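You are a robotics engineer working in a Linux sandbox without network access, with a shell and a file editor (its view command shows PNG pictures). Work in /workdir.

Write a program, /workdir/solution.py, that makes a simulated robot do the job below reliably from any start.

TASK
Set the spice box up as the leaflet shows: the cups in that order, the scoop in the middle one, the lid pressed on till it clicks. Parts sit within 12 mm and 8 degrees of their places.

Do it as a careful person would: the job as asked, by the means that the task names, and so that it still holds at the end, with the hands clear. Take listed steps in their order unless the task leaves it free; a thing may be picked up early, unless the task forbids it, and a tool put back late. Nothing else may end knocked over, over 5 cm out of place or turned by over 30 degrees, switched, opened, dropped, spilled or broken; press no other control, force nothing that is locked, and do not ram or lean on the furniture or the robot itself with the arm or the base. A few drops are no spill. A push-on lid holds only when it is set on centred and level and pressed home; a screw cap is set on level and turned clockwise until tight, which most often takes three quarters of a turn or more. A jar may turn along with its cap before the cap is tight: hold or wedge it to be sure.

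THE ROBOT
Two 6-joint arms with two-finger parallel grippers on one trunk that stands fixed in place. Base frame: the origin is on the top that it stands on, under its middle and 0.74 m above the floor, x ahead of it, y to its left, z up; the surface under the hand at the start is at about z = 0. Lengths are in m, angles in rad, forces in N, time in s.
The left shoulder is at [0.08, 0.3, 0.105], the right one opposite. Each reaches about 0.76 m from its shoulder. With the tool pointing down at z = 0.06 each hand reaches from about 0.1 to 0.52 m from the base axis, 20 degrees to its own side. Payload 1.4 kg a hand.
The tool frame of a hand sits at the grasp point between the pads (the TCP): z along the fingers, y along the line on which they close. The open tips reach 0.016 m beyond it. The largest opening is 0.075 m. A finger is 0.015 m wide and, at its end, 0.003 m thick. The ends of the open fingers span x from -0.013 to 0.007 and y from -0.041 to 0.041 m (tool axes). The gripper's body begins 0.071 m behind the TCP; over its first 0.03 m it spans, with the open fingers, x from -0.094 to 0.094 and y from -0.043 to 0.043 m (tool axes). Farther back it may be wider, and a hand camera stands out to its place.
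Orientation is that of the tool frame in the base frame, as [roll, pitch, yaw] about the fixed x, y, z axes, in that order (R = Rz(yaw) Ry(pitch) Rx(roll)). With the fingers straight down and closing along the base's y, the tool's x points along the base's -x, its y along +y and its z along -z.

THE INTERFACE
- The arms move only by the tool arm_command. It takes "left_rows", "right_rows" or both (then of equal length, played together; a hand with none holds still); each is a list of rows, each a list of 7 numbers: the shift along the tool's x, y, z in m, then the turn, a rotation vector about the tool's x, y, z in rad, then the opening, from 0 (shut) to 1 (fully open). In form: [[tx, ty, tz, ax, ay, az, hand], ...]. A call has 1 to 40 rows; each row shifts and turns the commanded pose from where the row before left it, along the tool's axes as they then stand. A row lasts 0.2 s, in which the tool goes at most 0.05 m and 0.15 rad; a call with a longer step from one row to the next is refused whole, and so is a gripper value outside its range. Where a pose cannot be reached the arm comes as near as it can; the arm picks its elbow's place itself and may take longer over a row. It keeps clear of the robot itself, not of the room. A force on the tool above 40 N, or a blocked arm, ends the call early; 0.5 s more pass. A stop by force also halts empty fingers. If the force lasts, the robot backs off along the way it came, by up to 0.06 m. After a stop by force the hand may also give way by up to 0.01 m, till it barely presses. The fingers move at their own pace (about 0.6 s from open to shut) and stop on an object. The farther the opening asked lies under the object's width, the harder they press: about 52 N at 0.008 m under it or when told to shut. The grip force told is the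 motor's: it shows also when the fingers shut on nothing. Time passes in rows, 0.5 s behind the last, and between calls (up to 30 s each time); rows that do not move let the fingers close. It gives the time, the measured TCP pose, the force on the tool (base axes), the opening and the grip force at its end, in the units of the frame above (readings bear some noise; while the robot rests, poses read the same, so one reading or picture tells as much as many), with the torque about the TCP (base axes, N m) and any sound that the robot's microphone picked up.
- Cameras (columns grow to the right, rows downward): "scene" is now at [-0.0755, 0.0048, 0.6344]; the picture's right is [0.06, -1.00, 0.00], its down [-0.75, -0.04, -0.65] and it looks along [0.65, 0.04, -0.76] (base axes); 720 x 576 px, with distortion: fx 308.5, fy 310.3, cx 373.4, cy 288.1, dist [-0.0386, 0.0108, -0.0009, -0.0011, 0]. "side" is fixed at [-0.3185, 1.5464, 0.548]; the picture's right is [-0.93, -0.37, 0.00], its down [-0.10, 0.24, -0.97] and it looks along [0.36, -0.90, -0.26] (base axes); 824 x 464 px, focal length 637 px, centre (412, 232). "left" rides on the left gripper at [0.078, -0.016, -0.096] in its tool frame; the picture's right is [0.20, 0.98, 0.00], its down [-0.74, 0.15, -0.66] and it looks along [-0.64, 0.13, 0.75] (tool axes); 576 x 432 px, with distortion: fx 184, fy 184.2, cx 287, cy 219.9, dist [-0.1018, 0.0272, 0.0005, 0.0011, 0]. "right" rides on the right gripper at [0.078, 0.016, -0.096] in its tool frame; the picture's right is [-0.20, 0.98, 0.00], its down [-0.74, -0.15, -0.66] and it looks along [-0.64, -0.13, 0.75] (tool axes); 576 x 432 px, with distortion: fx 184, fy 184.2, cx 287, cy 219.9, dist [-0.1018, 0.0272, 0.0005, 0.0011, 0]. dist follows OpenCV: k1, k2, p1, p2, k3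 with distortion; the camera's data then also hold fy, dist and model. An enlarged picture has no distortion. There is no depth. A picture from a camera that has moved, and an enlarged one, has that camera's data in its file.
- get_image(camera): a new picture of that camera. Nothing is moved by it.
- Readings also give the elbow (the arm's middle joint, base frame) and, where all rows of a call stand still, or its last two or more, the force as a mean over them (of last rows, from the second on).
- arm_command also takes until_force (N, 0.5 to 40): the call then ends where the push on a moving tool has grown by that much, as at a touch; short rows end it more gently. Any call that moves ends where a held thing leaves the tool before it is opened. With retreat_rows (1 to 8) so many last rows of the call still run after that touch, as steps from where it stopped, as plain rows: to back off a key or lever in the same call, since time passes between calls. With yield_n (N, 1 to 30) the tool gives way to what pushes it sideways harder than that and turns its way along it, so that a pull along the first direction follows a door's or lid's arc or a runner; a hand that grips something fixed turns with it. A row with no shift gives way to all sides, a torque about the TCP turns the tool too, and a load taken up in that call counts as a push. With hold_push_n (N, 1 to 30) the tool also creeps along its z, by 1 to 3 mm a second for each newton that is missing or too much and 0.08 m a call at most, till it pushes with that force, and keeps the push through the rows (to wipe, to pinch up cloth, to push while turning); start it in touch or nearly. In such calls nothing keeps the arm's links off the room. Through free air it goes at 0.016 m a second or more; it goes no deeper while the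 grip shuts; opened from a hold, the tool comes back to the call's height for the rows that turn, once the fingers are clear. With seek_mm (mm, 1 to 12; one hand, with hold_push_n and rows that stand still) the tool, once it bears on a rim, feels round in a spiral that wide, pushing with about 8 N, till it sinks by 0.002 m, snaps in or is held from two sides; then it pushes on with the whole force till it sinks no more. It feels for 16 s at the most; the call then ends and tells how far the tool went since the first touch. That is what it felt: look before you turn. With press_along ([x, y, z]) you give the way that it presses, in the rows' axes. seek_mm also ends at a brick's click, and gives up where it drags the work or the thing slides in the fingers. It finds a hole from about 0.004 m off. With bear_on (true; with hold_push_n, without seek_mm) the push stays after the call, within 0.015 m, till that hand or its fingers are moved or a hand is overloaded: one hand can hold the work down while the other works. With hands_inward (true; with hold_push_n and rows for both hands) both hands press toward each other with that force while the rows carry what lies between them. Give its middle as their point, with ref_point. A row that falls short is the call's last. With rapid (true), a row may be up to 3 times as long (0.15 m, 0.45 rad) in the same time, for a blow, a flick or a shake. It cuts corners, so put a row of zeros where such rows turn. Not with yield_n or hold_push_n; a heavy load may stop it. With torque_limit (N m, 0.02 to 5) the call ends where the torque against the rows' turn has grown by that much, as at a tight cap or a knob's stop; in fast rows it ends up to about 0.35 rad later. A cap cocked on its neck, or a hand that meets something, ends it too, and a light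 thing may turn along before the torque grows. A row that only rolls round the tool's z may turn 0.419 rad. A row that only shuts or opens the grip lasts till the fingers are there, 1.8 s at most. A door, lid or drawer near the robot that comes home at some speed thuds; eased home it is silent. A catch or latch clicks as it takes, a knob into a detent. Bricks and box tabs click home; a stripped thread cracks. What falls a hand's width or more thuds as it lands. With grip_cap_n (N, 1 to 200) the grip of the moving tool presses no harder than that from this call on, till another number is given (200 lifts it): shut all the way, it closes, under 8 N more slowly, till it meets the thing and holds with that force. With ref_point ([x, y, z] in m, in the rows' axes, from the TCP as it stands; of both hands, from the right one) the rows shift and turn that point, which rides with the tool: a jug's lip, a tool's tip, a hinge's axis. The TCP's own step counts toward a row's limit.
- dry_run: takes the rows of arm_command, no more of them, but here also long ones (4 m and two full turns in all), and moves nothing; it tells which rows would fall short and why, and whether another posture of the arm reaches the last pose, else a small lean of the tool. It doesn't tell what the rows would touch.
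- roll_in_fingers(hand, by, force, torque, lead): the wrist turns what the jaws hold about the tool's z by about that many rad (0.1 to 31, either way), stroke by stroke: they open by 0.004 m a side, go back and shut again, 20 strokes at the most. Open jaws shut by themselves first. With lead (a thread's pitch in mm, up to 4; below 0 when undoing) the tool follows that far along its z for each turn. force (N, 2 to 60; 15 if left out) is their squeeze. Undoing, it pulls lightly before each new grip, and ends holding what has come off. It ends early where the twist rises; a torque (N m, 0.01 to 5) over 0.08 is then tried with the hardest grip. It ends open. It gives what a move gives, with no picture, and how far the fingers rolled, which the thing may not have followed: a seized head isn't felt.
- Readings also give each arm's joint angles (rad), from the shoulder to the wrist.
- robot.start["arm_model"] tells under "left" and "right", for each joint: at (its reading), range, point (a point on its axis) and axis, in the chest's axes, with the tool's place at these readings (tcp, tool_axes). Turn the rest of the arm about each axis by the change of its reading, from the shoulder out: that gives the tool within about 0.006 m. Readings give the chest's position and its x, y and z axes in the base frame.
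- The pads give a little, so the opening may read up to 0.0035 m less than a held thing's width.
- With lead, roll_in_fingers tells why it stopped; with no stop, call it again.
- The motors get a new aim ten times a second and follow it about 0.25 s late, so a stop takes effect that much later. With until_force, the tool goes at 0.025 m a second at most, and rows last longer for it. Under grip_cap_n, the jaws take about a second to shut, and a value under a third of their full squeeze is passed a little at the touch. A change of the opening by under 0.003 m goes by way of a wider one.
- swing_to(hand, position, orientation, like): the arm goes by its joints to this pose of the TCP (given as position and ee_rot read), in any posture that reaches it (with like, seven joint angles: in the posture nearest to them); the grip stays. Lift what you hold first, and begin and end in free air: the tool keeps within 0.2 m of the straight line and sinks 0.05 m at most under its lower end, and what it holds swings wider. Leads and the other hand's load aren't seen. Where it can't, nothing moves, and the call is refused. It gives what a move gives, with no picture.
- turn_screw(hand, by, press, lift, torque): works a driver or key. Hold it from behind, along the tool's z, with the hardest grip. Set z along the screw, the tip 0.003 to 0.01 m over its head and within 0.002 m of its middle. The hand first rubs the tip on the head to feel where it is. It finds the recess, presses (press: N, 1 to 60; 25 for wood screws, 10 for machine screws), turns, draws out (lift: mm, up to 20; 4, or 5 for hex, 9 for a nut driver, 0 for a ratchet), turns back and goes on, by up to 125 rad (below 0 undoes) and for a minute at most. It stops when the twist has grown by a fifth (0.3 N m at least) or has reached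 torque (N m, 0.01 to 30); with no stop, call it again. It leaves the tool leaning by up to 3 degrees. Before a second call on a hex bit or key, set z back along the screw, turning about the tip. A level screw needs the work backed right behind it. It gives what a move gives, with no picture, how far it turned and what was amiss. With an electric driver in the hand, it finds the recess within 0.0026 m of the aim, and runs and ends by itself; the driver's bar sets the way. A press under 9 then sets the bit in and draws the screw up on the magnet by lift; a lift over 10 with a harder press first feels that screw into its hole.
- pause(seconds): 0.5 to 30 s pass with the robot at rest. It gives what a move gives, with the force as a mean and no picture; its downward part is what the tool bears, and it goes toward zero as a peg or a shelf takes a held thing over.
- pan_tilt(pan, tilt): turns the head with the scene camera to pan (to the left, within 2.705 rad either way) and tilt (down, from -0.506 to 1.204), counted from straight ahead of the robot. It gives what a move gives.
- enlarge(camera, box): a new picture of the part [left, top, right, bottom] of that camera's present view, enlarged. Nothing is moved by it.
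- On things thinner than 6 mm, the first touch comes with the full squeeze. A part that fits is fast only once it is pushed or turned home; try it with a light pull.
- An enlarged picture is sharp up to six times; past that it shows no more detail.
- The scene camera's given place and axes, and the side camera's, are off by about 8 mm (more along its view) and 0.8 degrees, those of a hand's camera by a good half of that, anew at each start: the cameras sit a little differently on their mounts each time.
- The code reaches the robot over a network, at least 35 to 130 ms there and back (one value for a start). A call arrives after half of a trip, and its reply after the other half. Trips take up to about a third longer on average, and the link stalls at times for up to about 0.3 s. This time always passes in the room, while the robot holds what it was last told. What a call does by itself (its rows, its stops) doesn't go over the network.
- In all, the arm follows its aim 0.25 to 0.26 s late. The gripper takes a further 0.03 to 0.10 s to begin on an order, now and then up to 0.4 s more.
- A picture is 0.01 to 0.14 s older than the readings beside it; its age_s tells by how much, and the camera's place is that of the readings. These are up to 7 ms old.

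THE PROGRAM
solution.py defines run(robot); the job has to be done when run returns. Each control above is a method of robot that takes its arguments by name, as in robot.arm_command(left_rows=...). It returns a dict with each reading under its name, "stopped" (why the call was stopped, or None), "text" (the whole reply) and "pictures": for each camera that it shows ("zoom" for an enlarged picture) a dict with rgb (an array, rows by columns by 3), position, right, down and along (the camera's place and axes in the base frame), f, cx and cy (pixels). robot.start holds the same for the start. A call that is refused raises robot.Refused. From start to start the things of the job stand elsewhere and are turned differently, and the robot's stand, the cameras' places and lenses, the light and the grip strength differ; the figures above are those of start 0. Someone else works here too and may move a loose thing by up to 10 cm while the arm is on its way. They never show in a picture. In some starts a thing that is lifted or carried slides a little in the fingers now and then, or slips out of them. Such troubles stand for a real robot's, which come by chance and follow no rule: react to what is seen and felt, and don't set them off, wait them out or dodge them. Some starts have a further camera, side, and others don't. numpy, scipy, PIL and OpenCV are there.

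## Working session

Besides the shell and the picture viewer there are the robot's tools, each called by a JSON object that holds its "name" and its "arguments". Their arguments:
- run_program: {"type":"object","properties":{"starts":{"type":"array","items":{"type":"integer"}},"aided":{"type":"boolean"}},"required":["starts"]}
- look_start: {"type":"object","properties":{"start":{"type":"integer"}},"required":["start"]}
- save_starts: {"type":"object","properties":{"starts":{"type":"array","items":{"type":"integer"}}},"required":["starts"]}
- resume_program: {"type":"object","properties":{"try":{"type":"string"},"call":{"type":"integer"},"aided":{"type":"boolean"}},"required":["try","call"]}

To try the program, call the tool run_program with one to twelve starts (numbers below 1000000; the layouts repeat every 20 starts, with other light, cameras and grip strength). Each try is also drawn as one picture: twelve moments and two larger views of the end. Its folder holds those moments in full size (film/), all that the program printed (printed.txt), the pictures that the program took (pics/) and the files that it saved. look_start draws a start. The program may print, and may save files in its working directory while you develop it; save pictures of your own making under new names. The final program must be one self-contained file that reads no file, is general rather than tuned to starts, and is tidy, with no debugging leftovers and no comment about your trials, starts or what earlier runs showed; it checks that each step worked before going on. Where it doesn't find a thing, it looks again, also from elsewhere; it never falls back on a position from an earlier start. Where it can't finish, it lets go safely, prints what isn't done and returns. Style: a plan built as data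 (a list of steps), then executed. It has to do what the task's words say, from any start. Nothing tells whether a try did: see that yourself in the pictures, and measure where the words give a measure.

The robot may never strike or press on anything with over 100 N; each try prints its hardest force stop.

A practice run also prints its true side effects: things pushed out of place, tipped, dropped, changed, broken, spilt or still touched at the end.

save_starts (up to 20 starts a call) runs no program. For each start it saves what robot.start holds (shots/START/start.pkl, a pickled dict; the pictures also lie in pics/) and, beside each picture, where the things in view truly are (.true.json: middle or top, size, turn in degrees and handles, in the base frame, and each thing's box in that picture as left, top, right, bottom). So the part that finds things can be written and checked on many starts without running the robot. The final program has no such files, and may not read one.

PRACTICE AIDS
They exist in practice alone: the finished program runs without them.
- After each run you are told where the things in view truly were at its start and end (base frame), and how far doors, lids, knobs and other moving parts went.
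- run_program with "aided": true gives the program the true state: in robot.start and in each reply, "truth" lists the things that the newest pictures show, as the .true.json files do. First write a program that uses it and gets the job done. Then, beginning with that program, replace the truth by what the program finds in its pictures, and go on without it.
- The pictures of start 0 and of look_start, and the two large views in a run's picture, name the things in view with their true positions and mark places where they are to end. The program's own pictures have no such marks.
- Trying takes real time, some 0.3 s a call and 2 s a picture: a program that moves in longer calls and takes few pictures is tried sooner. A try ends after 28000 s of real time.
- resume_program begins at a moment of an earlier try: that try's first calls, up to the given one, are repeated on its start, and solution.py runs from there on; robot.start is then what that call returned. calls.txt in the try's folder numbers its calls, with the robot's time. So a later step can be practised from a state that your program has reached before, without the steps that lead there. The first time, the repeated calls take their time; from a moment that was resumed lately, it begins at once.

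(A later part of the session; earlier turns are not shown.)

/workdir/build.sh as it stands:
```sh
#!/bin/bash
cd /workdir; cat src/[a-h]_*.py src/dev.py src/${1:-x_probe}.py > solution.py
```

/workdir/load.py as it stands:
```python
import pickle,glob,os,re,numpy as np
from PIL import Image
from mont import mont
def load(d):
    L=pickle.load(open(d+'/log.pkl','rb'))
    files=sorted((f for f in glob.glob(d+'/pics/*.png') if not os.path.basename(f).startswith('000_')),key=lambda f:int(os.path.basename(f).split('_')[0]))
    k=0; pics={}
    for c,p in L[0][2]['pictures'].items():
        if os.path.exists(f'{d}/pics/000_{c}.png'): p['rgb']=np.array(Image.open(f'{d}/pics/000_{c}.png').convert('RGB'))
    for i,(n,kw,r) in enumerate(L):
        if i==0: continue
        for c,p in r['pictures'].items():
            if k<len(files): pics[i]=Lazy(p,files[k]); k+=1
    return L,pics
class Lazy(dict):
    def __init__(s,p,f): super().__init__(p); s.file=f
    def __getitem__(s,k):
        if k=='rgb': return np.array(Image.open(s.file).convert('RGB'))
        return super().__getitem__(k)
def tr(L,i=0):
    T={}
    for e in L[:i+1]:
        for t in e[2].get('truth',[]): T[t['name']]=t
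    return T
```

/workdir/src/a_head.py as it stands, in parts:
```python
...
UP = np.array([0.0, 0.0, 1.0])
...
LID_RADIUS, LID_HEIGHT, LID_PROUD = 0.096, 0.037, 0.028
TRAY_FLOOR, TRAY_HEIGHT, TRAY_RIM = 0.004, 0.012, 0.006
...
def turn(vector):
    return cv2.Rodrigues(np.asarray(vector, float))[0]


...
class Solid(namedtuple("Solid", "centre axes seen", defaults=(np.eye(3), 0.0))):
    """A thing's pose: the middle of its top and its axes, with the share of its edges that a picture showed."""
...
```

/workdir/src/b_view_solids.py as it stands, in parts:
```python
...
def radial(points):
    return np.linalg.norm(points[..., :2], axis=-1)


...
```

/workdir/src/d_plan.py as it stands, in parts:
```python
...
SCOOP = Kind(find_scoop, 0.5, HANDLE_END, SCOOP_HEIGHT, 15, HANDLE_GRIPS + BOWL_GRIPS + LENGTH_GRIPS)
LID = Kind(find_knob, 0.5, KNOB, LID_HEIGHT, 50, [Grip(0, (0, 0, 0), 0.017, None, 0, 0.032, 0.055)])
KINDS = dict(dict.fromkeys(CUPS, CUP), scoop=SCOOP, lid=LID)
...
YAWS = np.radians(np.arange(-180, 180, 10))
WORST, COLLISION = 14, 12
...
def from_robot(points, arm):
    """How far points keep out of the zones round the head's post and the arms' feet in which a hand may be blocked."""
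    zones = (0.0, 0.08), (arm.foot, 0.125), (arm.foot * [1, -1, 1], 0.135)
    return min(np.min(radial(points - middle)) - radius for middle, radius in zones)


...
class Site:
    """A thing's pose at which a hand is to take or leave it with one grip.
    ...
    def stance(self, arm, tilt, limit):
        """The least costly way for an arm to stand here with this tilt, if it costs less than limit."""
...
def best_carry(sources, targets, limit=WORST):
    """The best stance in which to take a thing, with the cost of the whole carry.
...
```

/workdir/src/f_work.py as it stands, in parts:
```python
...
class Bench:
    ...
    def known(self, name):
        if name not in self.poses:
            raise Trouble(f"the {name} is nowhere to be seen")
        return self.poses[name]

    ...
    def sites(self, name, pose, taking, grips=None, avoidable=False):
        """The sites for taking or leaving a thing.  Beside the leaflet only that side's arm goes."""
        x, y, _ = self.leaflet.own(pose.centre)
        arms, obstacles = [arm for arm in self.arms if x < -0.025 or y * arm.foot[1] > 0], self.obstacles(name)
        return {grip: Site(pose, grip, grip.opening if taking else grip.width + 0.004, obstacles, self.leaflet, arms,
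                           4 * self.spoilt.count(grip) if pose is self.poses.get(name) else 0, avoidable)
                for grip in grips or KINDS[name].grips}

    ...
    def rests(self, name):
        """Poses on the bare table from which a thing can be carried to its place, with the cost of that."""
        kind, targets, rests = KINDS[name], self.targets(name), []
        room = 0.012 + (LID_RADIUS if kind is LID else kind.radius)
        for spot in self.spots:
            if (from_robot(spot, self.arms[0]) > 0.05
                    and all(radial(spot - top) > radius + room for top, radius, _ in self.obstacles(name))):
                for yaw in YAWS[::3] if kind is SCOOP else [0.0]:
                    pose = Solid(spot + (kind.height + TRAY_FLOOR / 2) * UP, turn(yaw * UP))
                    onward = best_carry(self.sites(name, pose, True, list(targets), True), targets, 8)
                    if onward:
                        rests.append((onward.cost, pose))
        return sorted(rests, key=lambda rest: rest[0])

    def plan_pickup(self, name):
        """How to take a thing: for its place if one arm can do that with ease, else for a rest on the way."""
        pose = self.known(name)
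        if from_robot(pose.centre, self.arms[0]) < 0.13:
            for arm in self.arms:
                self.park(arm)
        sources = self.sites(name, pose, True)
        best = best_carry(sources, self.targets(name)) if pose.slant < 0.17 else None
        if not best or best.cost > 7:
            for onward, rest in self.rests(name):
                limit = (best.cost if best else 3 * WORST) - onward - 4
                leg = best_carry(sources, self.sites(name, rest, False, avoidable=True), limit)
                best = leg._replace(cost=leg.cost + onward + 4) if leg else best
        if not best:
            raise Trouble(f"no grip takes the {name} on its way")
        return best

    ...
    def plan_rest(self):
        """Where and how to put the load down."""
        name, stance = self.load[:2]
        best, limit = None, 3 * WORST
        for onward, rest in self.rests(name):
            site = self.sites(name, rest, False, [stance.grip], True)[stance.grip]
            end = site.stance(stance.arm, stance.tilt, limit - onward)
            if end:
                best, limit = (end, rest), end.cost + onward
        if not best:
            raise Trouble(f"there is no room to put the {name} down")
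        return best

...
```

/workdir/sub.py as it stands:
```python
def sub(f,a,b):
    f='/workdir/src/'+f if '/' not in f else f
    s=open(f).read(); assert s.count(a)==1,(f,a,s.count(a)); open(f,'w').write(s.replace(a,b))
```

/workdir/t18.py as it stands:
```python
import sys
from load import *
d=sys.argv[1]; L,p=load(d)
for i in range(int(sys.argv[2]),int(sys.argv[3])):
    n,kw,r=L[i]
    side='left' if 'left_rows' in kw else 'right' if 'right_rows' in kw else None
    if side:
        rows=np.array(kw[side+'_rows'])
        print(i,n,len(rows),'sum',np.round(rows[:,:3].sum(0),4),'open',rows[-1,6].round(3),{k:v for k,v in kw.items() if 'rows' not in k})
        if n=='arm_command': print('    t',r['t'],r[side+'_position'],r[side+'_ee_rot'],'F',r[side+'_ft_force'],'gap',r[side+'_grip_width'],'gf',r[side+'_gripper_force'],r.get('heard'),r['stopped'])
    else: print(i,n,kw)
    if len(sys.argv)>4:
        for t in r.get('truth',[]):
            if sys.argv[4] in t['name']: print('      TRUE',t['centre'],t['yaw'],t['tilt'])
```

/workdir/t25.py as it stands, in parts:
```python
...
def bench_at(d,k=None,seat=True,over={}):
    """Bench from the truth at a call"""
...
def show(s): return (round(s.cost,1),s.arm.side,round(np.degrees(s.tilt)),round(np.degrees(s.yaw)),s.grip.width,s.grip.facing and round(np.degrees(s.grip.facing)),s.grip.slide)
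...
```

```bash
cd /workdir && cat lib.py | head -60; cat > t31.py <<'EOF'
from t25 import *
import cProfile,pstats
b,S=bench_at('022_start10',seat=False,over={'turmeric':(0.614,-0.022)})
t0=time.time()
pr=cProfile.Profile(); pr.enable()
print(show(b.plan_pickup('turmeric')),round(time.time()-t0))
pr.disable(); pstats.Stats(pr).sort_stats('cumtime').print_stats(18)
EOF
python t31.py 2>&1 | cut -c1-150 | tail -32
```

```text
import glob
for _f in sorted(glob.glob('/workdir/src/[a-h]_*.py')): exec(compile(open(_f).read(),_f,'exec'))
np.set_printoptions(precision=4, suppress=True, linewidth=200)
def log(*a): print(*[(np.round(x, 4) if isinstance(x, (np.ndarray, float)) else x) for x in a])
from load import *
class Fake:
    def __init__(s,L,p): s.start=L[0][2]; s.L=L; s.p=p; s.i=0
    def __getattr__(s,n):
        def f(**k):
            s.i+=1; r=dict(s.L[s.i][2]); assert s.L[s.i][0]==n,(s.i,n,s.L[s.i][0])
            if s.i in s.p: r['pictures']={c:s.p[s.i] for c in r['pictures']}
            return r
        return f
def arms_of(L,p):
    f=Fake(L,p); A={s:Arm(f,s) for s in ('left','right')}
    for a in A.values(): a.calibrate()
    return A
def at_call(A,L,k):
    a=A[L[k][1]['camera']]; a.reading=[e[2] for e in L[:k] if 'left_ee_rot' in e[2]][-1]; return a
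def draw(v,curves,scale=1,col=(255,0,255)):
    im=cv2.resize(v.image.astype(np.uint8),None,fx=scale,fy=scale,interpolation=cv2.INTER_CUBIC)
    for c in curves:
        for q in v.pixel(c): cv2.circle(im,tuple(int(x) for x in np.clip((q+.5)*scale,-99,9999)),1,col,-1)
    return im
def hand_view(d,k,tool=False,_c={}):
    if d not in _c: _c[d]=load(d)[1],pickle.load(open(d+'/poses.pkl','rb'))
    p,P=_c[d]; (place,axes),eye=P[k]
    return View(p[k],*eye) if tool else View(p[k],place+axes@eye[0],axes@eye[1])
(np.float64(22.6), 'left', 50, -50, 0.055, None, 0) 278
         163782583 function calls in 277.958 seconds

   Ordered by: cumulative time
   List reduced from 173 to 18 due to restriction <18>

   ncalls  tottime  percall  cumtime  percall filename:lineno(function)
        1    0.001    0.001  277.958  277.958 /workdir/src/f_work.py:268(plan_pickup)
       25    0.013    0.001  277.886   11.115 /workdir/src/d_plan.py:127(best_carry)
     2352    0.433    0.000  277.872    0.118 /workdir/src/d_plan.py:113(stance)
        1    0.004    0.004  272.450  272.450 /workdir/src/f_work.py:254(rests)
     9389    0.166    0.000  268.610    0.029 /workdir/src/d_plan.py:101(strain)
    37556   38.604    0.001  249.729    0.007 /workdir/src/c_arm.py:27(solve)
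   654940   52.749    0.000  141.826    0.000 /workdir/src/c_arm.py:17(forward)
     9389    0.050    0.000  135.271    0.014 {built-in method builtins.sum}
    28167    0.171    0.000  135.220    0.005 /workdir/src/d_plan.py:105(<genexpr>)
    18778    0.178    0.000  135.049    0.007 /workdir/src/c_arm.py:53(shortfall)
     9389    0.303    0.000  132.266    0.014 /workdir/src/c_arm.py:107(as_read)
    18778    0.072    0.000  130.930    0.007 /workdir/src/c_arm.py:50(nearest)
  4707013   43.575    0.000   43.575    0.000 {Rodrigues}
  4108407    4.910    0.000   39.910    0.000 /workdir/src/a_head.py:58(turn)
```

```bash
cd /workdir && python - <<'EOF'
from sub import sub
sub('f_work.py', '''        """Poses on the bare table from which a thing can be carried to its place, with the cost of that."""
        kind, targets, rests = KINDS[name], self.targets(name), []
        room = 0.012 + (LID_RADIUS if kind is LID else kind.radius)
        for spot in self.spots:
            if (from_robot(spot, self.arms[0]) > 0.05
                    and all(radial(spot - top) > radius + room for top, radius, _ in self.obstacles(name))):
                for yaw in YAWS[::3] if kind is SCOOP else [0.0]:
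                    pose = Solid(spot + (kind.height + TRAY_FLOOR / 2) * UP, turn(yaw * UP))
                    onward = best_carry(self.sites(name, pose, True, list(targets), True), targets, 8)
                    if onward:
                        rests.append((onward.cost, pose))
        return sorted(rests, key=lambda rest: rest[0])
''', '''        """Poses in which a thing would stand on the bare table."""
        kind, obstacles = KINDS[name], self.obstacles(name)
        room = 0.012 + (LID_RADIUS if kind is LID else kind.radius)
        return [Solid(spot + (kind.height + TRAY_FLOOR / 2) * UP, turn(yaw * UP)) for spot in self.spots
                if from_robot(spot, self.arms[0]) > 0.05 and all(radial(spot - top) > radius + room for top, radius, _ in obstacles)
                for yaw in (YAWS[::3] if kind is SCOOP else [0.0])]

    def plan_detour(self, name, first_leg, limit):
        """The first leg's stance and the rest by way of which a thing comes to its place at the least cost."""
        targets, best = self.targets(name), None
        for rest in self.rests(name):
            leg = first_leg(rest, limit)
            onward = leg and best_carry(targets, self.sites(name, rest, True, list(targets), True), min(WORST, limit - leg.cost))
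            if onward:
                best, limit = (leg, rest), leg.cost + onward.cost - 0.2
        return best
''')
sub('f_work.py', '''            for onward, rest in self.rests(name):
                limit = (best.cost if best else 3 * WORST) - onward - 4
                leg = best_carry(sources, self.sites(name, rest, False, avoidable=True), limit)
                best = leg._replace(cost=leg.cost + onward + 4) if leg else best
        if not best:
''', '''            detour = self.plan_detour(name, lambda rest, limit: best_carry(sources, self.sites(name, rest, False, None, True), limit),
                                      best.cost - 4 if best else 3 * WORST)
            best = detour[0] if detour else best
        if not best:
''')
sub('f_work.py', '''        name, stance = self.load[:2]
        best, limit = None, 3 * WORST
        for onward, rest in self.rests(name):
            site = self.sites(name, rest, False, [stance.grip], True)[stance.grip]
            end = site.stance(stance.arm, stance.tilt, limit - onward)
            if end:
                best, limit = (end, rest), end.cost + onward
        if not best:
''', '''        name, (_, arm, grip, tilt, _) = self.load[:2]
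        best = self.plan_detour(name, lambda rest, limit: self.sites(name, rest, False, [grip], True)[grip].stance(arm, tilt, limit),
                                3 * WORST)
        if not best:
''')
EOF
python t31.py 2>&1 | cut -c1-150 | tail -28 | head -14; python t25.py 022_start18 022_start7 2>&1 | cut -c1-200; ls runs/018_start8; grep -ri "spil" runs/018_start8/*.txt runs/019*/*.txt | head
```

```text
(np.float64(18.6), 'left', 50, -50, 0.055, None, 0) 140
         88682670 function calls in 140.026 seconds

   Ordered by: cumulative time
   List reduced from 174 to 18 due to restriction <18>

   ncalls  tottime  percall  cumtime  percall filename:lineno(function)
        1    0.000    0.000  140.026  140.026 /workdir/src/f_work.py:272(plan_pickup)
       24    0.006    0.000  139.976    5.832 /workdir/src/d_plan.py:127(best_carry)
     1843    0.177    0.000  139.970    0.076 /workdir/src/d_plan.py:113(stance)
        1    0.001    0.001  137.906  137.906 /workdir/src/f_work.py:262(plan_detour)
     4368    0.072    0.000  136.207    0.031 /workdir/src/d_plan.py:101(strain)
    17472   19.521    0.001  127.924    0.007 /workdir/src/c_arm.py:27(solve)
   355241   26.627    0.000   72.257    0.000 /workdir/src/c_arm.py:17(forward)
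  survey scoop 0.0 [ 0.1954 -0.3823  0.0599]
  survey scoop 0.0 [0.4766 0.2455 0.0567]
Traceback (most recent call last):
  File "/workdir/t25.py", line 25, in <module>
    b,S=bench_at(d); sc=b.poses['scoop']; t0=time.time()
        ~~~~~~~~^^^
  File "/workdir/t25.py", line 15, in bench_at
    sc=S.scoop([]).get('scoop'); b.tray_rim=S.tray_rim(sc.centre); b.poses['scoop']=sc
                                                       ^^^^^^^^^
AttributeError: 'NoneType' object has no attribute 'centre'
calls.txt
film
film.png
log.pkl
log.txt
pics
poses.pkl
printed.txt
solution.py
```

```bash
cd /workdir && cat > t31.py <<'EOF'
from t25 import *
b,S=bench_at('022_start10',seat=False,over={'turmeric':(0.614,-0.022)})
t0=time.time()
N=[0]; st=Site.strain
def cnt(self,*a): N[0]+=1; return st(self,*a)
Site.strain=cnt
bc=best_carry
def spy(s,t,limit=WORST):
    n=N[0]; r=bc(s,t,limit); print(np.round(list(t.values())[0].point,2),round(limit,1),r and show(r),N[0]-n); return r
import lib; lib.best_carry=spy
print(b.poses['tin'].centre)
print(show(b.plan_pickup('turmeric')),round(time.time()-t0))
EOF
python t31.py 2>&1 | cut -c1-150 | tail -32
```

```text
[ 0.397 -0.224  0.05 ]
[ 0.4  -0.22  0.03] 14 None 70
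[0.3  0.28 0.03] 42 (np.float64(18.8), 'left', 50, -50, 0.055, None, 0) 94
[0.3  0.28 0.03] 14 (np.float64(12.1), 'left', 45, -60, 0.055, None, 0.004) 2085
[0.35 0.28 0.03] 30.7 (np.float64(18.6), 'left', 50, -50, 0.055, None, 0) 3
[0.35 0.28 0.03] 12.1 (np.float64(11.9), 'left', 45, -60, 0.055, None, 0.004) 963
[0.4  0.28 0.03] 30.3 (np.float64(18.6), 'left', 50, -50, 0.055, None, 0) 4
[0.4  0.28 0.03] 11.7 None 934
[ 0.13 -0.05  0.03] 30.3 (np.float64(18.9), 'left', 50, -50, 0.055, None, 0) 6
[ 0.13 -0.05  0.03] 11.4 (np.float64(0.7), 'right', 25, 10, 0.055, None, 0.004) 124
[0.26 0.25 0.03] 19.4 (np.float64(19.0), 'left', 50, -50, 0.055, None, 0) 9
[0.26 0.25 0.03] 0.4 None 27
[0.25 0.3  0.03] 19.4 None 13
[ 0.25 -0.28  0.03] 19.4 None 4
[ 0.24 -0.23  0.03] 19.4 (np.float64(18.7), 'left', 50, -50, 0.055, None, 0) 4
[ 0.24 -0.23  0.03] 0.7 (np.float64(0.5), 'right', 8, 10, 0.055, None, 0.004) 24
[0.44 0.31 0.03] 19.1 (np.float64(18.6), 'left', 50, -50, 0.055, None, 0) 1
[0.44 0.31 0.03] 0.5 None 0
[0.32 0.11 0.03] 19.1 (np.float64(18.6), 'left', 50, -50, 0.055, None, 0) 2
[0.32 0.11 0.03] 0.5 (np.float64(0.0), 'right', 20, 10, 0.055, None, 0.004) 1
[ 0.18 -0.03  0.03] 18.4 None 0
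[0.39 0.23 0.03] 18.4 None 0
[0.37 0.12 0.03] 18.4 None 0
[0.31 0.23 0.03] 18.4 None 0
[0.3  0.06 0.03] 18.4 None 0
(np.float64(18.6), 'left', 50, -50, 0.055, None, 0) 113
```

```bash
cd /workdir && python - <<'EOF'
from sub import sub
sub('f_work.py', '''        """Poses in which a thing would stand on the bare table."""
        kind, obstacles = KINDS[name], self.obstacles(name)
        room = 0.012 + (LID_RADIUS if kind is LID else kind.radius)
        return [Solid(spot + (kind.height + TRAY_FLOOR / 2) * UP, turn(yaw * UP)) for spot in self.spots
''', '''        """Poses in which a thing would stand on the bare table, those near the tin first."""
        kind, obstacles = KINDS[name], self.obstacles(name)
        room = 0.012 + (LID_RADIUS if kind is LID else kind.radius)
        spots = sorted(self.spots, key=lambda spot: radial(spot - self.known("tin").centre))
        return [Solid(spot + (kind.height + TRAY_FLOOR / 2) * UP, turn(yaw * UP)) for spot in spots
''')
EOF
grep -n "def rests" -A 22 src/f_work.py; python t31.py 2>&1 | cut -c1-150 | tail -4; ls runs | tr '\n' ' '
```

```text
254:    def rests(self, name):
255-        """Poses in which a thing would stand on the bare table, those near the tin first."""
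256-        kind, obstacles = KINDS[name], self.obstacles(name)
257-        room = 0.012 + (LID_RADIUS if kind is LID else kind.radius)
258-        spots = sorted(self.spots, key=lambda spot: radial(spot - self.known("tin").centre))
259-        return [Solid(spot + (kind.height + TRAY_FLOOR / 2) * UP, turn(yaw * UP)) for spot in spots
260-                if from_robot(spot, self.arms[0]) > 0.05 and all(radial(spot - top) > radius + room for top, radius, _ in obstacles)
261-                for yaw in (YAWS[::3] if kind is SCOOP else [0.0])]
262-
263-    def plan_detour(self, name, first_leg, limit):
264-        """The first leg's stance and the rest by way of which a thing comes to its place at the least cost."""
265-        targets, best = self.targets(name), None
266-        for rest in self.rests(name):
267-            leg = first_leg(rest, limit)
268-            onward = leg and best_carry(targets, self.sites(name, rest, True, list(targets), True), min(WORST, limit - leg.cost))
269-            if onward:
270-                best, limit = (leg, rest), leg.cost + onward.cost - 0.2
271-        return best
272-
273-    def plan_pickup(self, name):
274-        """How to take a thing: for its place if one arm can do that with ease, else for a rest on the way."""
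275-        pose = self.known(name)
276-        if from_robot(pose.centre, self.arms[0]) < 0.13:
[0.3  0.28 0.03] 18.4 None 0
[0.44 0.31 0.03] 18.4 None 0
[0.25 0.3  0.03] 18.4 None 0
(np.float64(18.6), 'left', 50, -50, 0.055, None, 0) 9
002_start5 003_start5 004_start5 005_start5 006_start5 007_start0 007_start1 007_start10 007_start2 007_start3 007_start4 007_start6 007_start7 007_start8 007_start9 008_start2 009_start0 009_start1 009_start6 009_start9 010_start0 010_start6 010_start7 011_start0 011_start6 011_start7 012_start6 012_start9 013_start0 013_start10 013_start18 013_start3 013_start5 013_start7 014_start3 014_start5 015_start0 015_start1 015_start2 015_start4 015_start6 015_start9 016_start6 017_start6 018_start1 018_start10 018_start18 018_start6 018_start7 018_start8 019_start8 020_start8 021_start8 022_start1 022_start10 022_start11 022_start13 022_start18 022_start7 023_start13 
```

```bash
cd /workdir && python t25.py 018_start18 015_start0 018_start7 2>&1 | grep -v "^    " | cut -c1-200; ./build.sh && rm -f log.txt
```

```text
  survey scoop 0.9525677 [ 0.1868 -0.4187  0.0225]
018_start18 [ 0.1908 -0.4245  0.014 ] [83.4654 40.7078] (np.float64(22.4), 'right', 35, -7, 0.044, -90, -0.003) 2
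  survey scoop 0.95940244 [ 0.1993 -0.2996  0.0247]
015_start0 [ 0.2041 -0.3049  0.014 ] [94.4763 56.1043] (np.float64(18.3), 'right', 14, 4, 0.044, -90, -0.003) 2
  survey scoop 0.8787133 [ 0.3032 -0.336   0.0093]
018_start7 [ 0.3002 -0.3334  0.014 ] [92.6561  0.1635] (np.float64(3.7), 'right', 25, 273, 0.0075, 180, 0) 0
```

{"name": "run_program", "arguments": {"starts": [18,0,10,13], "aided": true}}

```text
start 18: the program ran to its end; ended at 753 s after 651 calls; force stops 0; side effects: none; picture: runs/024_start18/film.png
truly, at the start (base frame, m): round spice tin middle [0.274, -0.068, 0.025], turned -173.0 degrees; turmeric cup middle [0.513, 0.242, 0.021], turned -42.0 degrees; red chilli cup middle [0.402, 0.141, 0.025], turned -90.0 degrees; coconut cup middle [0.319, 0.097, 0.025], turned -90.0 degrees; mustard seed cup middle [0.084, 0.15, 0.021], turned -48.0 degrees; pink salt cup middle [0.398, 0.257, 0.025], turned 101.0 degrees; cardamom cup middle [0.223, 0.129, 0.025], turned -2.0 degrees; cumin cup middle [0.319, 0.185, 0.025], turned -90.0 degrees; spice scoop middle [0.192, -0.401, 0.007], turned 83.0 degrees; spice tin lid middle [0.346, -0.311, 0.023], turned -88.0 degrees; teal tray middle [0.329, -0.342, 0.006], turned -88.0 degrees; blue tray middle [0.319, 0.185, 0.006], turned -90.0 degrees; leaflet middle [0.597, -0.062, 0.133], turned -92.0 degrees
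truly, at the end (base frame, m): round spice tin middle [0.274, -0.068, 0.025], turned -173.0 degrees; turmeric cup middle [0.276, -0.071, 0.025], turned -54.0 degrees; red chilli cup middle [0.332, -0.07, 0.025], turned -60.0 degrees; coconut cup middle [0.301, -0.122, 0.025], turned -121.0 degrees; mustard seed cup middle [0.245, -0.118, 0.025], turned -108.0 degrees; pink salt cup middle [0.214, -0.066, 0.025], turned 91.0 degrees; cardamom cup middle [0.243, -0.016, 0.025], turned -38.0 degrees; cumin cup middle [0.303, -0.018, 0.025], turned -180.0 degrees; spice scoop middle [0.139, -0.368, 0.006], turned -175.0 degrees; spice tin lid middle [0.34, -0.313, 0.023], turned -89.0 degrees; teal tray middle [0.322, -0.344, 0.006], turned -89.0 degrees; leaflet middle [0.597, -0.062, 0.133], turned -92.0 degrees
Trouble at 'put the turmeric cup in its place': the hand's camera does not find the turmeric where it was.
Trouble at 'lay the scoop in the middle cup': the fingers met something beside the scoop.
Trouble at 'lay the scoop in the middle cup': the fingers met something beside the scoop.
Trouble at 'lay the scoop in the middle cup': the fingers met something beside the scoop.
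Trouble at 'lay the scoop in the middle cup': the fingers met something beside the scoop.
Trouble at 'lay the scoop in the middle cup': the fingers met something over the scoop.
Trouble at 'lay the scoop in the middle cup': the scoop is not in the fingers.
Not done: lay the scoop in the middle cup; press the lid on till it clicks.

start 0: the program ran to its end; ended at 766 s after 466 calls; force stops 0; side effects: none; picture: runs/024_start0/film.png
truly, at the start (base frame, m): round spice tin middle [0.354, -0.034, 0.025], turned -4.0 degrees; turmeric cup middle [0.578, 0.2, 0.021], turned -34.0 degrees; red chilli cup middle [0.416, 0.182, 0.025], turned 29.0 degrees; coconut cup middle [0.307, 0.278, 0.025], turned -102.0 degrees; mustard seed cup middle [0.283, 0.173, 0.025], turned 108.0 degrees; pink salt cup middle [0.43, 0.407, 0.021], turned -5.0 degrees; cardamom cup middle [0.176, 0.184, 0.021], turned 138.0 degrees; cumin cup middle [0.393, 0.281, 0.025], turned 33.0 degrees; spice scoop middle [0.221, -0.277, 0.008], turned 94.0 degrees; spice tin lid middle [0.378, -0.29, 0.023], turned -89.0 degrees; teal tray middle [0.361, -0.32, 0.006], turned -89.0 degrees; blue tray middle [0.369, 0.235, 0.006], turned -90.0 degrees; leaflet middle [0.64, -0.116, 0.133], turned -90.0 degrees; tea masala tin middle [0.429, 0.342, -0.281], turned -96.0 degrees; sev box middle [0.326, 0.342, -0.293], turned -87.0 degrees; pickle jar middle [0.429, 0.438, -0.28], turned -82.0 degrees
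truly, at the end (base frame, m): round spice tin middle [0.354, -0.034, 0.025], turned -4.0 degrees; turmeric cup middle [0.354, -0.035, 0.025], turned -86.0 degrees; red chilli cup middle [0.414, -0.034, 0.025], turned 38.0 degrees; coconut cup middle [0.385, -0.086, 0.025], turned 158.0 degrees; mustard seed cup middle [0.325, -0.084, 0.025], turned 78.0 degrees; pink salt cup middle [0.295, -0.035, 0.025], turned -45.0 degrees; cardamom cup middle [0.323, 0.019, 0.025], turned 58.0 degrees; cumin cup middle [0.382, 0.017, 0.025], turned -77.0 degrees; spice scoop middle [0.353, -0.035, 0.039], turned -89.0 degrees; spice tin lid middle [0.354, -0.034, 0.06], turned -50.0 degrees
truly, parts that move: brown carton left bottom flap turns from 90 (shut) to 0 (open) degrees: 0 at the start, 0 to 0 on the way, 0 at the end; brown carton front bottom flap turns from 90 (shut) to 0 (open) degrees: 0 at the start, 0 to 0 on the way, 0 at the end; brown carton left wall turns from 90 (shut) to 0 (open) degrees: 2 at the start, 2 to 2 on the way, 2 at the end
Trouble at 'put the turmeric cup in its place': the hand's camera does not find the turmeric where it was.
Trouble at 'lay the scoop in the middle cup': the fingers met something beside the scoop.
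The spice box is set up.

start 10: the program ran to its end; ended at 658 s after 331 calls; force stops 0; side effects: none; picture: runs/024_start10/film.png
truly, at the start (base frame, m): round spice tin middle [0.397, -0.224, 0.025], turned -93.0 degrees; turmeric cup middle [0.567, 0.0, 0.021], turned -93.0 degrees; red chilli cup middle [0.179, -0.137, 0.021], turned 65.0 degrees; coconut cup middle [0.442, -0.054, 0.025], turned 116.0 degrees; mustard seed cup middle [0.286, -0.039, 0.025], turned -99.0 degrees; pink salt cup middle [0.466, 0.077, 0.025], turned -90.0 degrees; cardamom cup middle [0.139, 0.052, 0.021], turned -54.0 degrees; cumin cup middle [0.369, 0.035, 0.025], turned -90.0 degrees; spice scoop middle [0.251, -0.606, 0.011], turned 165.0 degrees; spice tin lid middle [0.384, -0.464, 0.023], turned -86.0 degrees; leaflet middle [0.629, -0.269, 0.133], turned -88.0 degrees; teal tray middle [0.368, -0.495, 0.006], turned -86.0 degrees; blue tray middle [0.369, 0.035, 0.006], turned -90.0 degrees
truly, at the end (base frame, m): round spice tin middle [0.397, -0.224, 0.025], turned -93.0 degrees; turmeric cup middle [0.396, -0.224, 0.025], turned -179.0 degrees; red chilli cup middle [0.453, -0.223, 0.025], turned -35.0 degrees; coconut cup middle [0.426, -0.275, 0.025], turned 16.0 degrees; mustard seed cup middle [0.368, -0.277, 0.025], turned -110.0 degrees; pink salt cup middle [0.337, -0.225, 0.025], turned -140.0 degrees; cardamom cup middle [0.365, -0.173, 0.025], turned -14.0 degrees; cumin cup middle [0.425, -0.171, 0.025], turned -80.0 degrees; spice scoop middle [0.396, -0.225, 0.039], turned -89.0 degrees; spice tin lid middle [0.397, -0.224, 0.06], turned -46.0 degrees
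The spice box is set up.

start 13: the program ran to its end; ended at 849 s after 619 calls; force stops 0; side effects: none; picture: runs/024_start13/film.png
truly, at the start (base frame, m): round spice tin middle [0.317, -0.184, 0.025], turned -90.0 degrees; turmeric cup middle [0.304, 0.26, 0.021], turned -6.0 degrees; red chilli cup middle [0.402, 0.041, 0.025], turned -90.0 degrees; coconut cup middle [0.141, 0.07, 0.021], turned 5.0 degrees; mustard seed cup middle [0.236, 0.129, 0.025], turned -90.0 degrees; pink salt cup middle [0.034, 0.133, 0.021], turned -35.0 degrees; cardamom cup middle [0.159, -0.018, 0.021], turned 15.0 degrees; cumin cup middle [0.52, 0.092, 0.021], turned -61.0 degrees; spice scoop middle [0.265, -0.566, 0.01], turned 47.0 degrees; spice tin lid middle [0.302, -0.419, 0.023], turned -81.0 degrees; leaflet middle [0.578, -0.227, 0.133], turned -92.0 degrees; teal tray middle [0.289, -0.451, 0.006], turned -81.0 degrees; blue tray middle [0.319, 0.085, 0.006], turned -90.0 degrees
truly, at the end (base frame, m): round spice tin middle [0.317, -0.184, 0.025], turned -90.0 degrees; turmeric cup middle [0.318, -0.184, 0.025], turned -26.0 degrees; red chilli cup middle [0.436, 0.02, 0.031], turned -83.0 degrees; coconut cup middle [0.141, 0.07, 0.021], turned 5.0 degrees; mustard seed cup middle [0.236, 0.129, 0.025], turned -90.0 degrees; pink salt cup middle [0.034, 0.133, 0.021], turned -35.0 degrees; cardamom cup middle [0.159, -0.018, 0.021], turned 15.0 degrees; cumin cup middle [0.52, 0.092, 0.021], turned -61.0 degrees; spice scoop middle [0.265, -0.566, 0.01], turned 47.0 degrees; spice tin lid middle [0.302, -0.419, 0.023], turned -81.0 degrees
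Trouble at 'put the chilli cup in its place': the right arm was stopped on its way: stopped in row 10 (right hand): the held thing left the tool; the commanded pose is now the measured one.
Trouble at 'put the chilli cup in its place': the chilli is nowhere to be seen.
Trouble at 'put the chilli cup in its place': the chilli is nowhere to be seen.
Trouble at 'put the chilli cup in its place': the chilli is nowhere to be seen.
Trouble at 'put the chilli cup in its place': the chilli is nowhere to be seen.
Trouble at 'put the chilli cup in its place': the chilli is nowhere to be seen.
Not done: put the chilli cup in its place; put the coconut cup in its place; put the mustard cup in its place; put the pink salt cup in its place; put the cardamom cup in its place; put the cumin cup in its place; lay the scoop in the middle cup; press the lid on till it clicks.
```

```bash
cd /workdir; grep -E "TROUBLE|STOPPED|SOUND|TAKE|REST|END|held|down" runs/024_start13/log.txt | grep -v "force on the tool changed" | cut -c1-190 | head -20; echo; grep -n "TAKE scoop" runs/024_start18/log.txt | head -1; awk '/TAKE scoop/{f=1} f' runs/024_start18/log.txt | grep -v "survey" | cut -c1-200 | head -60
```

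```text
[30 25s] TAKE turmeric left cost 2.0 tilt 30 yaw -40 Grip(cost=0.6, point=(0, 0, 0), depth=0.012, facing=None, slide=0, width=0.055, opening=0.072)
[40 76s]   down turmeric short -0.268 [-0.09 -0.5  -0.27]
[42 78s]     held turmeric 0.865 gap 55.8 [-0.28  0.31 -0.32] [0.   0.41 0.  ] true [ 6 -2  2]
[46 86s]     held turmeric 0.688 gap 55.8 [-0.53 -0.1   0.53] [ 0.06 -0.2   0.  ] true [ 4 -5  0]
[48 90s]     held turmeric 0.708 gap 55.8 [ 0.16  0.01 -0.17] [ 0.06  0.02 -0.  ] true [ 2 -6 -1]
[51 92s]     held turmeric 0.677 gap 55.8 [-0.13 -0.04  0.16] [-0.02  0.01 -0.  ] true [ 4 -5  0]
[58 102s] TAKE chilli right cost 0.1 tilt 20 yaw 40 Grip(cost=0, point=(0, 0, 0), depth=0.012, facing=None, slide=0.004, width=0.055, opening=0.072)
[70 142s]   down chilli short 1.457 [-1.08  0.09  1.46]
[72 144s]     held chilli 0.896 gap 55.0 [ 2.63 -0.44  0.57] [ 0.5  -0.37 -0.  ] true [ 5 -2 -2]
[74 148s] STOPPED stopped in row 10 (right hand): the held thing left the tool; the commanded pose is now the measured one
[74 148s] TROUBLE the right arm was stopped on its way: stopped in row 10 (right hand): the held thing left the tool; the commanded pose is now the measured one
[184 294s] TROUBLE the chilli is nowhere to be seen
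[293 431s] TROUBLE the chilli is nowhere to be seen
[402 572s] TROUBLE the chilli is nowhere to be seen
[508 710s] TROUBLE the chilli is nowhere to be seen
[618 847s] TROUBLE the chilli is nowhere to be seen
[619 847s] END turm [ 1  0 -4] tilt 0 chil [119 204   2] tilt 166 coco [-176  254   -8] tilt 0 must [-81 313  -4] tilt 0 pink [-283  317   -8] tilt 0 card [-158  166   -8] tilt 0 cumi [203 2

146:[306 445s] TAKE scoop right cost 23.8 tilt 20 yaw 264 Grip(cost=1, point=(0, 0, 0), depth=0.006, facing=np.float64(3.141592653589793), slide=0, width=0.024, opening=0.032)
[306 445s] TAKE scoop right cost 23.8 tilt 20 yaw 264 Grip(cost=1, point=(0, 0, 0), depth=0.006, facing=np.float64(3.141592653589793), slide=0, width=0.024, opening=0.032)
[308 477s]   sight scoop 0.89927375 [-6.88  6.88  1.12] [-32.25  18.22] z 15.1 true [-7 -7  2] y84/83 t40/41
[310 482s]   sight scoop 0.94469476 [-0.23 -0.49  0.23] [-32.58  18.18] z 15.3 true [-7 -7  2] y84/83 t41/41
[312 486s]   sight scoop 0.9448156 [0.46 0.48 0.06] [-32.58  18.11] z 15.4 true [-7 -7  2] y84/83 t41/41
[314 490s] STOPPED stopped in row 3 (right hand): the force on the tool changed by as much as was asked; the commanded pose now lies on the row's line, as far along as the tool got
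[315 491s] STOPPED stopped in row 2 (right hand): the force on the tool changed by as much as was asked; the commanded pose now lies on the row's line, as far along as the tool got
[315 491s]   down scoop short 5.753 [-1.24 -0.81  5.75]
[315 491s] TROUBLE the fingers met something beside the scoop
[330 502s] SURVEY tin [-3 -7  0] turm [-1 -7  0] chil [-1 -7  0] coco [-1 -8  0] must [ 0 -8  0] pink [-2 -8  0] card [-2 -8  0] cumi [-3 -7  0] lid [  2 -11  -1] scoo [  0 -14   1] y84/83 t40/40 seat
[375 502s] TAKE scoop right cost 23.2 tilt 14 yaw 264 Grip(cost=1.4, point=(0, 0, 0), depth=0.006, facing=np.float64(3.141592653589793), slide=-0.004, width=0.024, opening=0.032)
[377 529s]   sight scoop 0.8950064 [-6.73  7.78  1.11] [-31.78  18.1 ] z 15.1 true [-7 -6  2] y84/83 t40/40
[379 534s]   sight scoop 0.93854725 [-0.29 -1.    0.22] [-32.1   18.07] z 15.3 true [-7 -7  2] y84/83 t40/40
[381 541s] STOPPED stopped in row 3 (right hand): the force on the tool changed by as much as was asked; the commanded pose now lies on the row's line, as far along as the tool got
[382 542s] STOPPED stopped in row 2 (right hand): the force on the tool changed by as much as was asked; the commanded pose now lies on the row's line, as far along as the tool got
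[382 542s]   down scoop short 5.772 [-0.55  0.19  5.77]
[382 542s] TROUBLE the fingers met something beside the scoop
[397 553s] SURVEY tin [-3 -7  0] turm [-1 -7  0] chil [-1 -7  0] coco [ 0 -9  0] must [ 0 -8  0] pink [-2 -8  0] card [-2 -8  0] cumi [-3 -7  0] lid [  2 -11  -1] scoo [  0 -14   1] y84/83 t40/40 seat
[440 553s] TAKE scoop right cost 23.7 tilt 20 yaw 264 Grip(cost=1.4, point=(0, 0, 0), depth=0.006, facing=np.float64(3.141592653589793), slide=0.004, width=0.024, opening=0.032)
[442 581s]   sight scoop 0.8742332 [-6.97  7.49  1.28] [-31.36  18.08] z 15.3 true [-7 -6  2] y84/83 t39/40
[444 587s]   sight scoop 0.94520277 [ 0.26 -0.75  0.17] [-31.71  18.17] z 15.4 true [-7 -7  2] y84/83 t40/40
[446 590s]   sight scoop 0.94613826 [-0.1   0.03  0.26] [-31.7   18.22] z 15.7 true [-7 -7  3] y84/83 t40/40
[448 596s] STOPPED stopped in row 4 (right hand): the force on the tool changed by as much as was asked; the commanded pose now lies on the row's line, as far along as the tool got
[449 598s] STOPPED stopped in row 2 (right hand): the force on the tool changed by as much as was asked; the commanded pose now lies on the row's line, as far along as the tool got
[449 598s]   down scoop short 4.144 [-2.28  0.48  4.14]
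[449 598s] TROUBLE the fingers met something beside the scoop
[465 608s] SURVEY tin [-3 -7  0] turm [-1 -7  0] chil [-1 -7  0] coco [ 0 -9  0] must [ 0 -8  0] pink [-2 -8  0] card [-2 -8  0] cumi [-3 -7  0] lid [  3 -11  -1] scoo [  0 -14   2] y84/84 t38/38 seat
[508 608s] TAKE scoop right cost 23.6 tilt 20 yaw 264 Grip(cost=1, point=(0, 0, 0), depth=0.006, facing=np.float64(3.141592653589793), slide=0, width=0.024, opening=0.032)
[510 639s]   sight scoop 0.88576204 [-7.05  6.33 -0.93] [-28.73  18.53] z 13.1 true [-7 -7  1] y85/84 t37/38
[512 645s]   sight scoop 0.932673 [0.3  0.48 2.46] [-29.65  18.25] z 15.5 true [-7 -7  4] y85/84 t37/38
[514 649s] STOPPED stopped in row 3 (right hand): the force on the tool changed by as much as was asked; the commanded pose now lies on the row's line, as far along as the tool got
[515 650s] STOPPED stopped in row 2 (right hand): the force on the tool changed by as much as was asked; the commanded pose now lies on the row's line, as far along as the tool got
[515 650s]   down scoop short 5.51 [-0.31  0.24  5.51]
[515 650s] TROUBLE the fingers met something beside the scoop
[530 660s] SURVEY tin [-3 -7  0] turm [-1 -7  0] chil [-1 -7  0] coco [-1 -8  0] must [ 0 -8  0] pink [-2 -8  0] card [-2 -8  0] cumi [-3 -7  0] lid [  3 -11  -1] scoo [  0 -14   2] y84/84 t38/37 seat
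[574 660s] TAKE scoop right cost 20.3 tilt 25 yaw -6 Grip(cost=1.3, point=(0.01, 0, 0), depth=0.006, facing=-1.5707963267948966, slide=-0.003, width=0.044, opening=0.054)
[576 686s]   sight scoop 0.9983758 [-5.45  7.09  0.97] [-28.98  18.53] z 15.0 true [-5 -7  3] y85/84 t37/37
[578 690s]   sight scoop 0.9715121 [ 0.51 -0.16  0.1 ] [-29.24  18.5 ] z 15.1 true [-5 -7  3] y85/84 t37/37
[579 692s] TROUBLE the fingers met something over the scoop
[595 702s] SURVEY tin [-3 -7  0] turm [-1 -7  0] chil [-1 -7  0] coco [ 0 -9  0] must [ 0 -8  0] pink [-2 -8  0] card [-2 -8  0] cumi [-3 -7  0] lid [  3 -11  -1] scoo [  0 -14   2] y84/84 t38/37 seat
[639 702s] TAKE scoop right cost 23.3 tilt 14 yaw 264 Grip(cost=1.4, point=(0, 0, 0), depth=0.006, facing=np.float64(3.141592653589793), slide=-0.004, width=0.024, opening=0.032)
[641 726s]   sight scoop 0.90392196 [-6.72  8.09  0.86] [-28.94  18.09] z 14.9 true [-6 -6  3] y85/84 t37/37
[643 731s]   sight scoop 0.94875264 [ 0.   -1.03  0.45] [-29.25  18.1 ] z 15.3 true [-6 -7  3] y85/84 t37/37
[645 734s]   sight scoop 0.93965304 [-0.03 -0.07  0.14] [-29.31  18.16] z 15.5 true [-6 -7  3] y85/84 t37/37
[647 740s]   down scoop short 0.195 [ 0.51 -1.86  0.2 ]
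[648 746s] TROUBLE the scoop is not in the fingers
[651 753s] END turm [ 2 -3 -4] tilt 0 chil [58 -2 -4] tilt 0 coco [ 27 -54  -4] tilt 0 must [-29 -50  -4] tilt 0 pink [-60   2  -4] tilt 0 card [-31  52  -4] tilt 0 cumi [29 50 -4] tilt 0 scoo [-125 -
```

View /workdir/runs/024_start13/film.png

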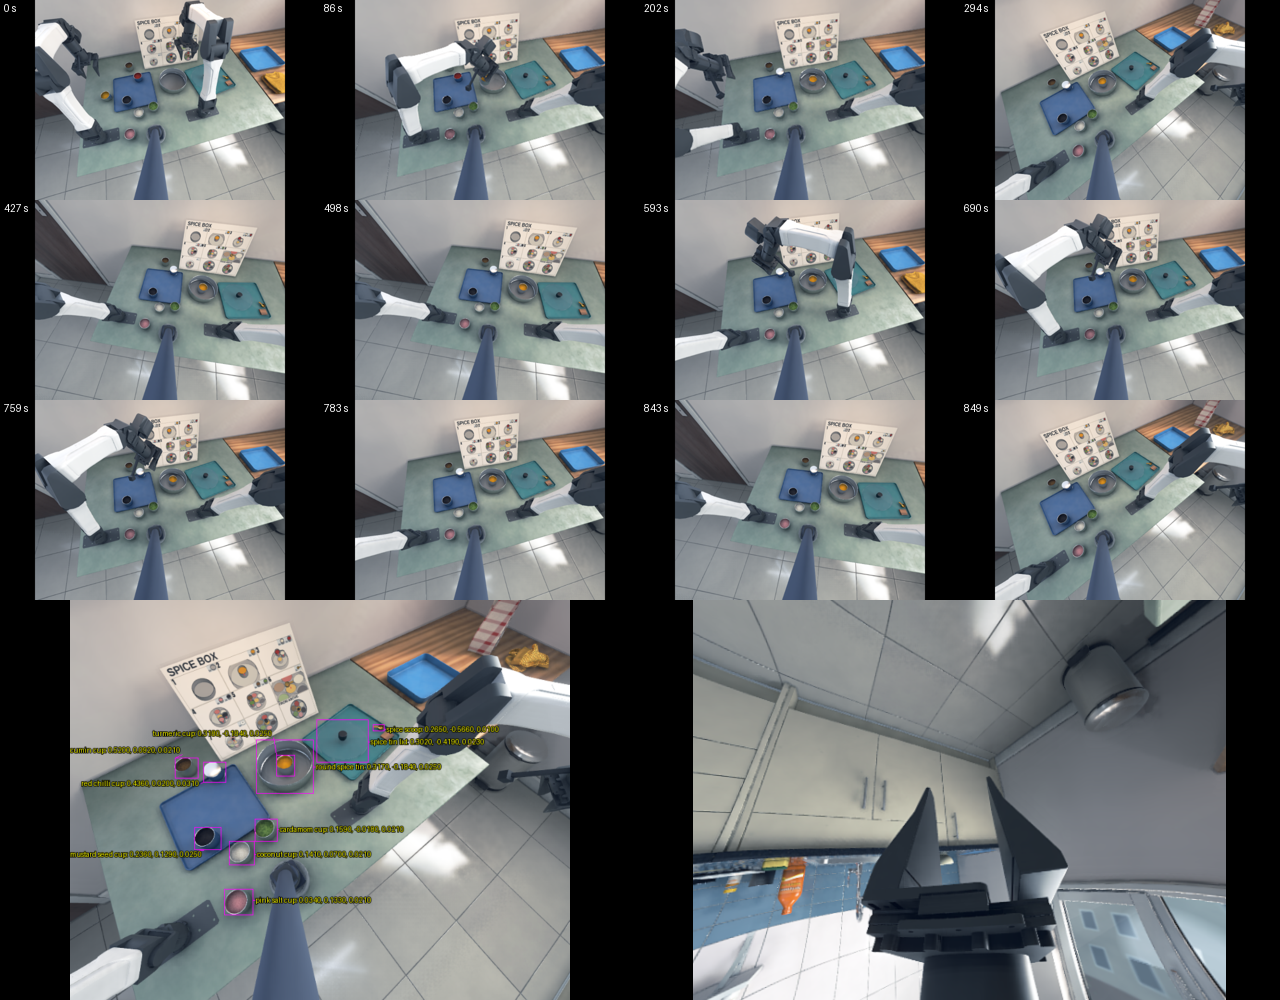

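```bash
cd /workdir && sed -n '/TAKE chilli/,/TROUBLE/p' runs/024_start13/log.txt | cut -c1-200; python t18.py runs/024_start13 69 75 chilli 2>&1 | cut -c1-230; for d in 022_start13 024_start10 024_start0 024_start18 022_start1; do echo $d; grep -E "held" runs/$d/log.txt | awk '{n=$4; if (n=="pink") {g=$8} else {g=$7}; printf "%s:%s ", substr(n,1,3), g} END {print ""}' | cut -c1-600; done
```

```text
[58 102s] TAKE chilli right cost 0.1 tilt 20 yaw 40 Grip(cost=0, point=(0, 0, 0), depth=0.012, facing=None, slide=0.004, width=0.055, opening=0.072)
[63 129s]   sight tin 1.062 [1.38 9.21 7.95] [-1.69 -2.03] -0.256
[64 129s]   sight tin 1.385 [ 0.03 -0.01  0.17] [ 0.02 -0.01] -0.247
[66 136s]   sight chilli 1.0 [-6.31  8.01  5.33] [-0.13 -0.38] z 49.3 true [1 4 3]
[68 138s]   sight chilli 1.0 [-1.07  0.59  0.43] [-0.01 -0.14] z 45.2 true [ 4  0 -1]
[70 142s]   down chilli short 1.457 [-1.08  0.09  1.46]
[72 144s]     held chilli 0.896 gap 55.0 [ 2.63 -0.44  0.57] [ 0.5  -0.37 -0.  ] true [ 5 -2 -2]
[73 146s] DELIVER chilli cost 0.0 yaw 0
[74 148s] STOPPED stopped in row 10 (right hand): the held thing left the tool; the commanded pose is now the measured one
[74 148s] TROUBLE the right arm was stopped on its way: stopped in row 10 (right hand): the held thing left the tool; the commanded pose is now the measured one
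69 arm_command 1 sum [0. 0. 0.] open 0.96 {}
    t 139.4 [0.3985, 0.0504, 0.0828] [3.11, 0.386, -2.458] F [2.3, 2.6, 1.0] gap 0.0719 gf 0.0 None None
      TRUE [0.402, 0.041, 0.025] -90.0 0
70 arm_command 6 sum [0.0094 0.0021 0.0228] open 0.96 {'until_force': 12}
    t 141.6 [0.3957, 0.0527, 0.0596] [3.11, 0.394, -2.463] F [2.1, 1.7, 1.1] gap 0.0719 gf 0.0 None None
      TRUE [0.402, 0.041, 0.025] -90.0 0
71 arm_command 1 sum [0. 0. 0.] open 0.0 {'grip_cap_n': 10}
    t 143.6 [0.3969, 0.0533, 0.0607] [3.11, 0.401, -2.466] F [3.2, 2.5, 2.8] gap 0.055 gf 6.5 None None
      TRUE [0.402, 0.041, 0.025] -90.0 0
72 enlarge {'camera': 'right', 'box': [227, 157, 346, 245]}
      TRUE [0.402, 0.041, 0.025] -90.0 0
73 arm_command 8 sum [-0.0267  0.0019 -0.0631] open 0.0 {}
    t 145.8 [0.3971, 0.0537, 0.1299] [3.11, 0.403, -2.464] F [-2.5, -2.5, -1.7] gap 0.055 gf 6.4 None None
      TRUE [0.402, 0.042, 0.094] -90.0 0
74 arm_command 15 sum [ 0.2071 -0.1599 -0.0875] open 0.0 {}
    t 148.3 [0.3079, -0.1084, 0.1282] [3.096, 0.379, -2.925] F [-1.1, -0.8, -0.6] gap 0.039 gf 0.0 None stopped in row 10 (right hand): the held thing left the tool; the commanded pose is now the measured one
      TRUE [0.436, 0.02, 0.031] -83.0 166
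022_start13
tur:55.4 tur:55.4 tur:55.4 tur:55.4 chi:55.3 chi:55.3 chi:55.3 chi:55.3 coc:54.5 coc:54.5 coc:54.5 coc:54.5 coc:54.5 coc:54.5 coc:54.5 coc:54.5 mus:55.3 mus:55.3 mus:55.3 mus:55.3 pin:56.1 pin:55.9 pin:55.9 pin:55.9 car:55.3 car:55.3 car:55.3 car:55.3 cum:55.8 cum:55.8 cum:55.9 cum:56.2 cum:56.2 cum:56.2 sco:23.3 sco:23.3 sco:7.0 sco:7.0 sco:7.0 lid:31.2 lid:31.2 lid:31.2 
024_start10
tur:55.9 tur:55.9 tur:55.5 tur:55.5 tur:55.5 tur:55.5 chi:55.5 chi:55.5 chi:55.5 chi:55.5 chi:55.5 coc:55.7 coc:55.7 coc:55.7 coc:55.7 coc:55.7 coc:55.7 mus:55.4 mus:55.4 mus:55.4 mus:55.4 pin:55.2 pin:55.2 pin:55.2 pin:55.2 car:55.4 car:55.4 car:55.4 cum:55.5 cum:55.5 cum:55.5 sco:23.0 sco:23.0 sco:7.3 sco:7.3 sco:7.3 sco:7.3 lid:31.0 lid:30.8 lid:30.8 lid:30.8 
024_start0
tur:56.2 tur:56.2 tur:56.2 tur:56.2 chi:55.1 chi:55.1 chi:55.1 chi:55.1 coc:55.2 coc:55.2 coc:55.2 coc:55.2 coc:55.2 coc:55.2 coc:55.2 mus:55.9 mus:55.9 mus:55.9 mus:55.9 pin:54.9 pin:54.9 pin:54.9 pin:54.9 car:55.8 car:55.8 car:55.8 car:55.8 cum:55.9 cum:55.9 cum:55.9 cum:55.9 cum:55.9 sco:43.0 sco:43.0 sco:6.9 sco:6.9 sco:6.9 sco:6.9 lid:30.9 lid:30.7 lid:30.7 lid:30.7 lid:30.7 
024_start18
tur:55.7 tur:55.7 tur:55.7 tur:55.7 chi:55.5 chi:55.5 chi:55.5 chi:55.5 chi:55.5 coc:54.9 coc:54.9 coc:54.9 coc:54.9 mus:56.0 mus:56.0 mus:56.0 mus:56.0 pin:55.6 pin:55.6 pin:55.6 pin:55.6 car:55.0 car:55.0 car:55.0 car:55.0 cum:55.7 cum:55.8 cum:55.8 cum:55.8 
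022_start1
tur:55.9 tur:55.8 tur:55.8 tur:55.8 chi:55.4 chi:55.4 chi:55.4 chi:55.4 chi:55.4 chi:55.4 chi:55.4 coc:54.8 coc:54.8 coc:54.8 coc:54.8 coc:54.8 coc:54.8 mus:55.9 mus:55.3 mus:55.3 mus:55.3 pin:55.3 sto:8 the:was pin:55.0 pin:55.0 pin:55.0 pin:55.0 pin:55.0 car:55.4 car:55.4 car:55.4 car:55.4 cum:55.9 cum:55.9 cum:55.9 cum:55.9 sco:22.6 sco:22.5 sco:7.0 sco:7.0 sco:7.0 sco:7.0 sco:7.0 lid:31.1 sto:9 the:was lid:30.9 sto:9 the:was lid:31.2 lid:31.2 lid:31.2 lid:31.2 
```

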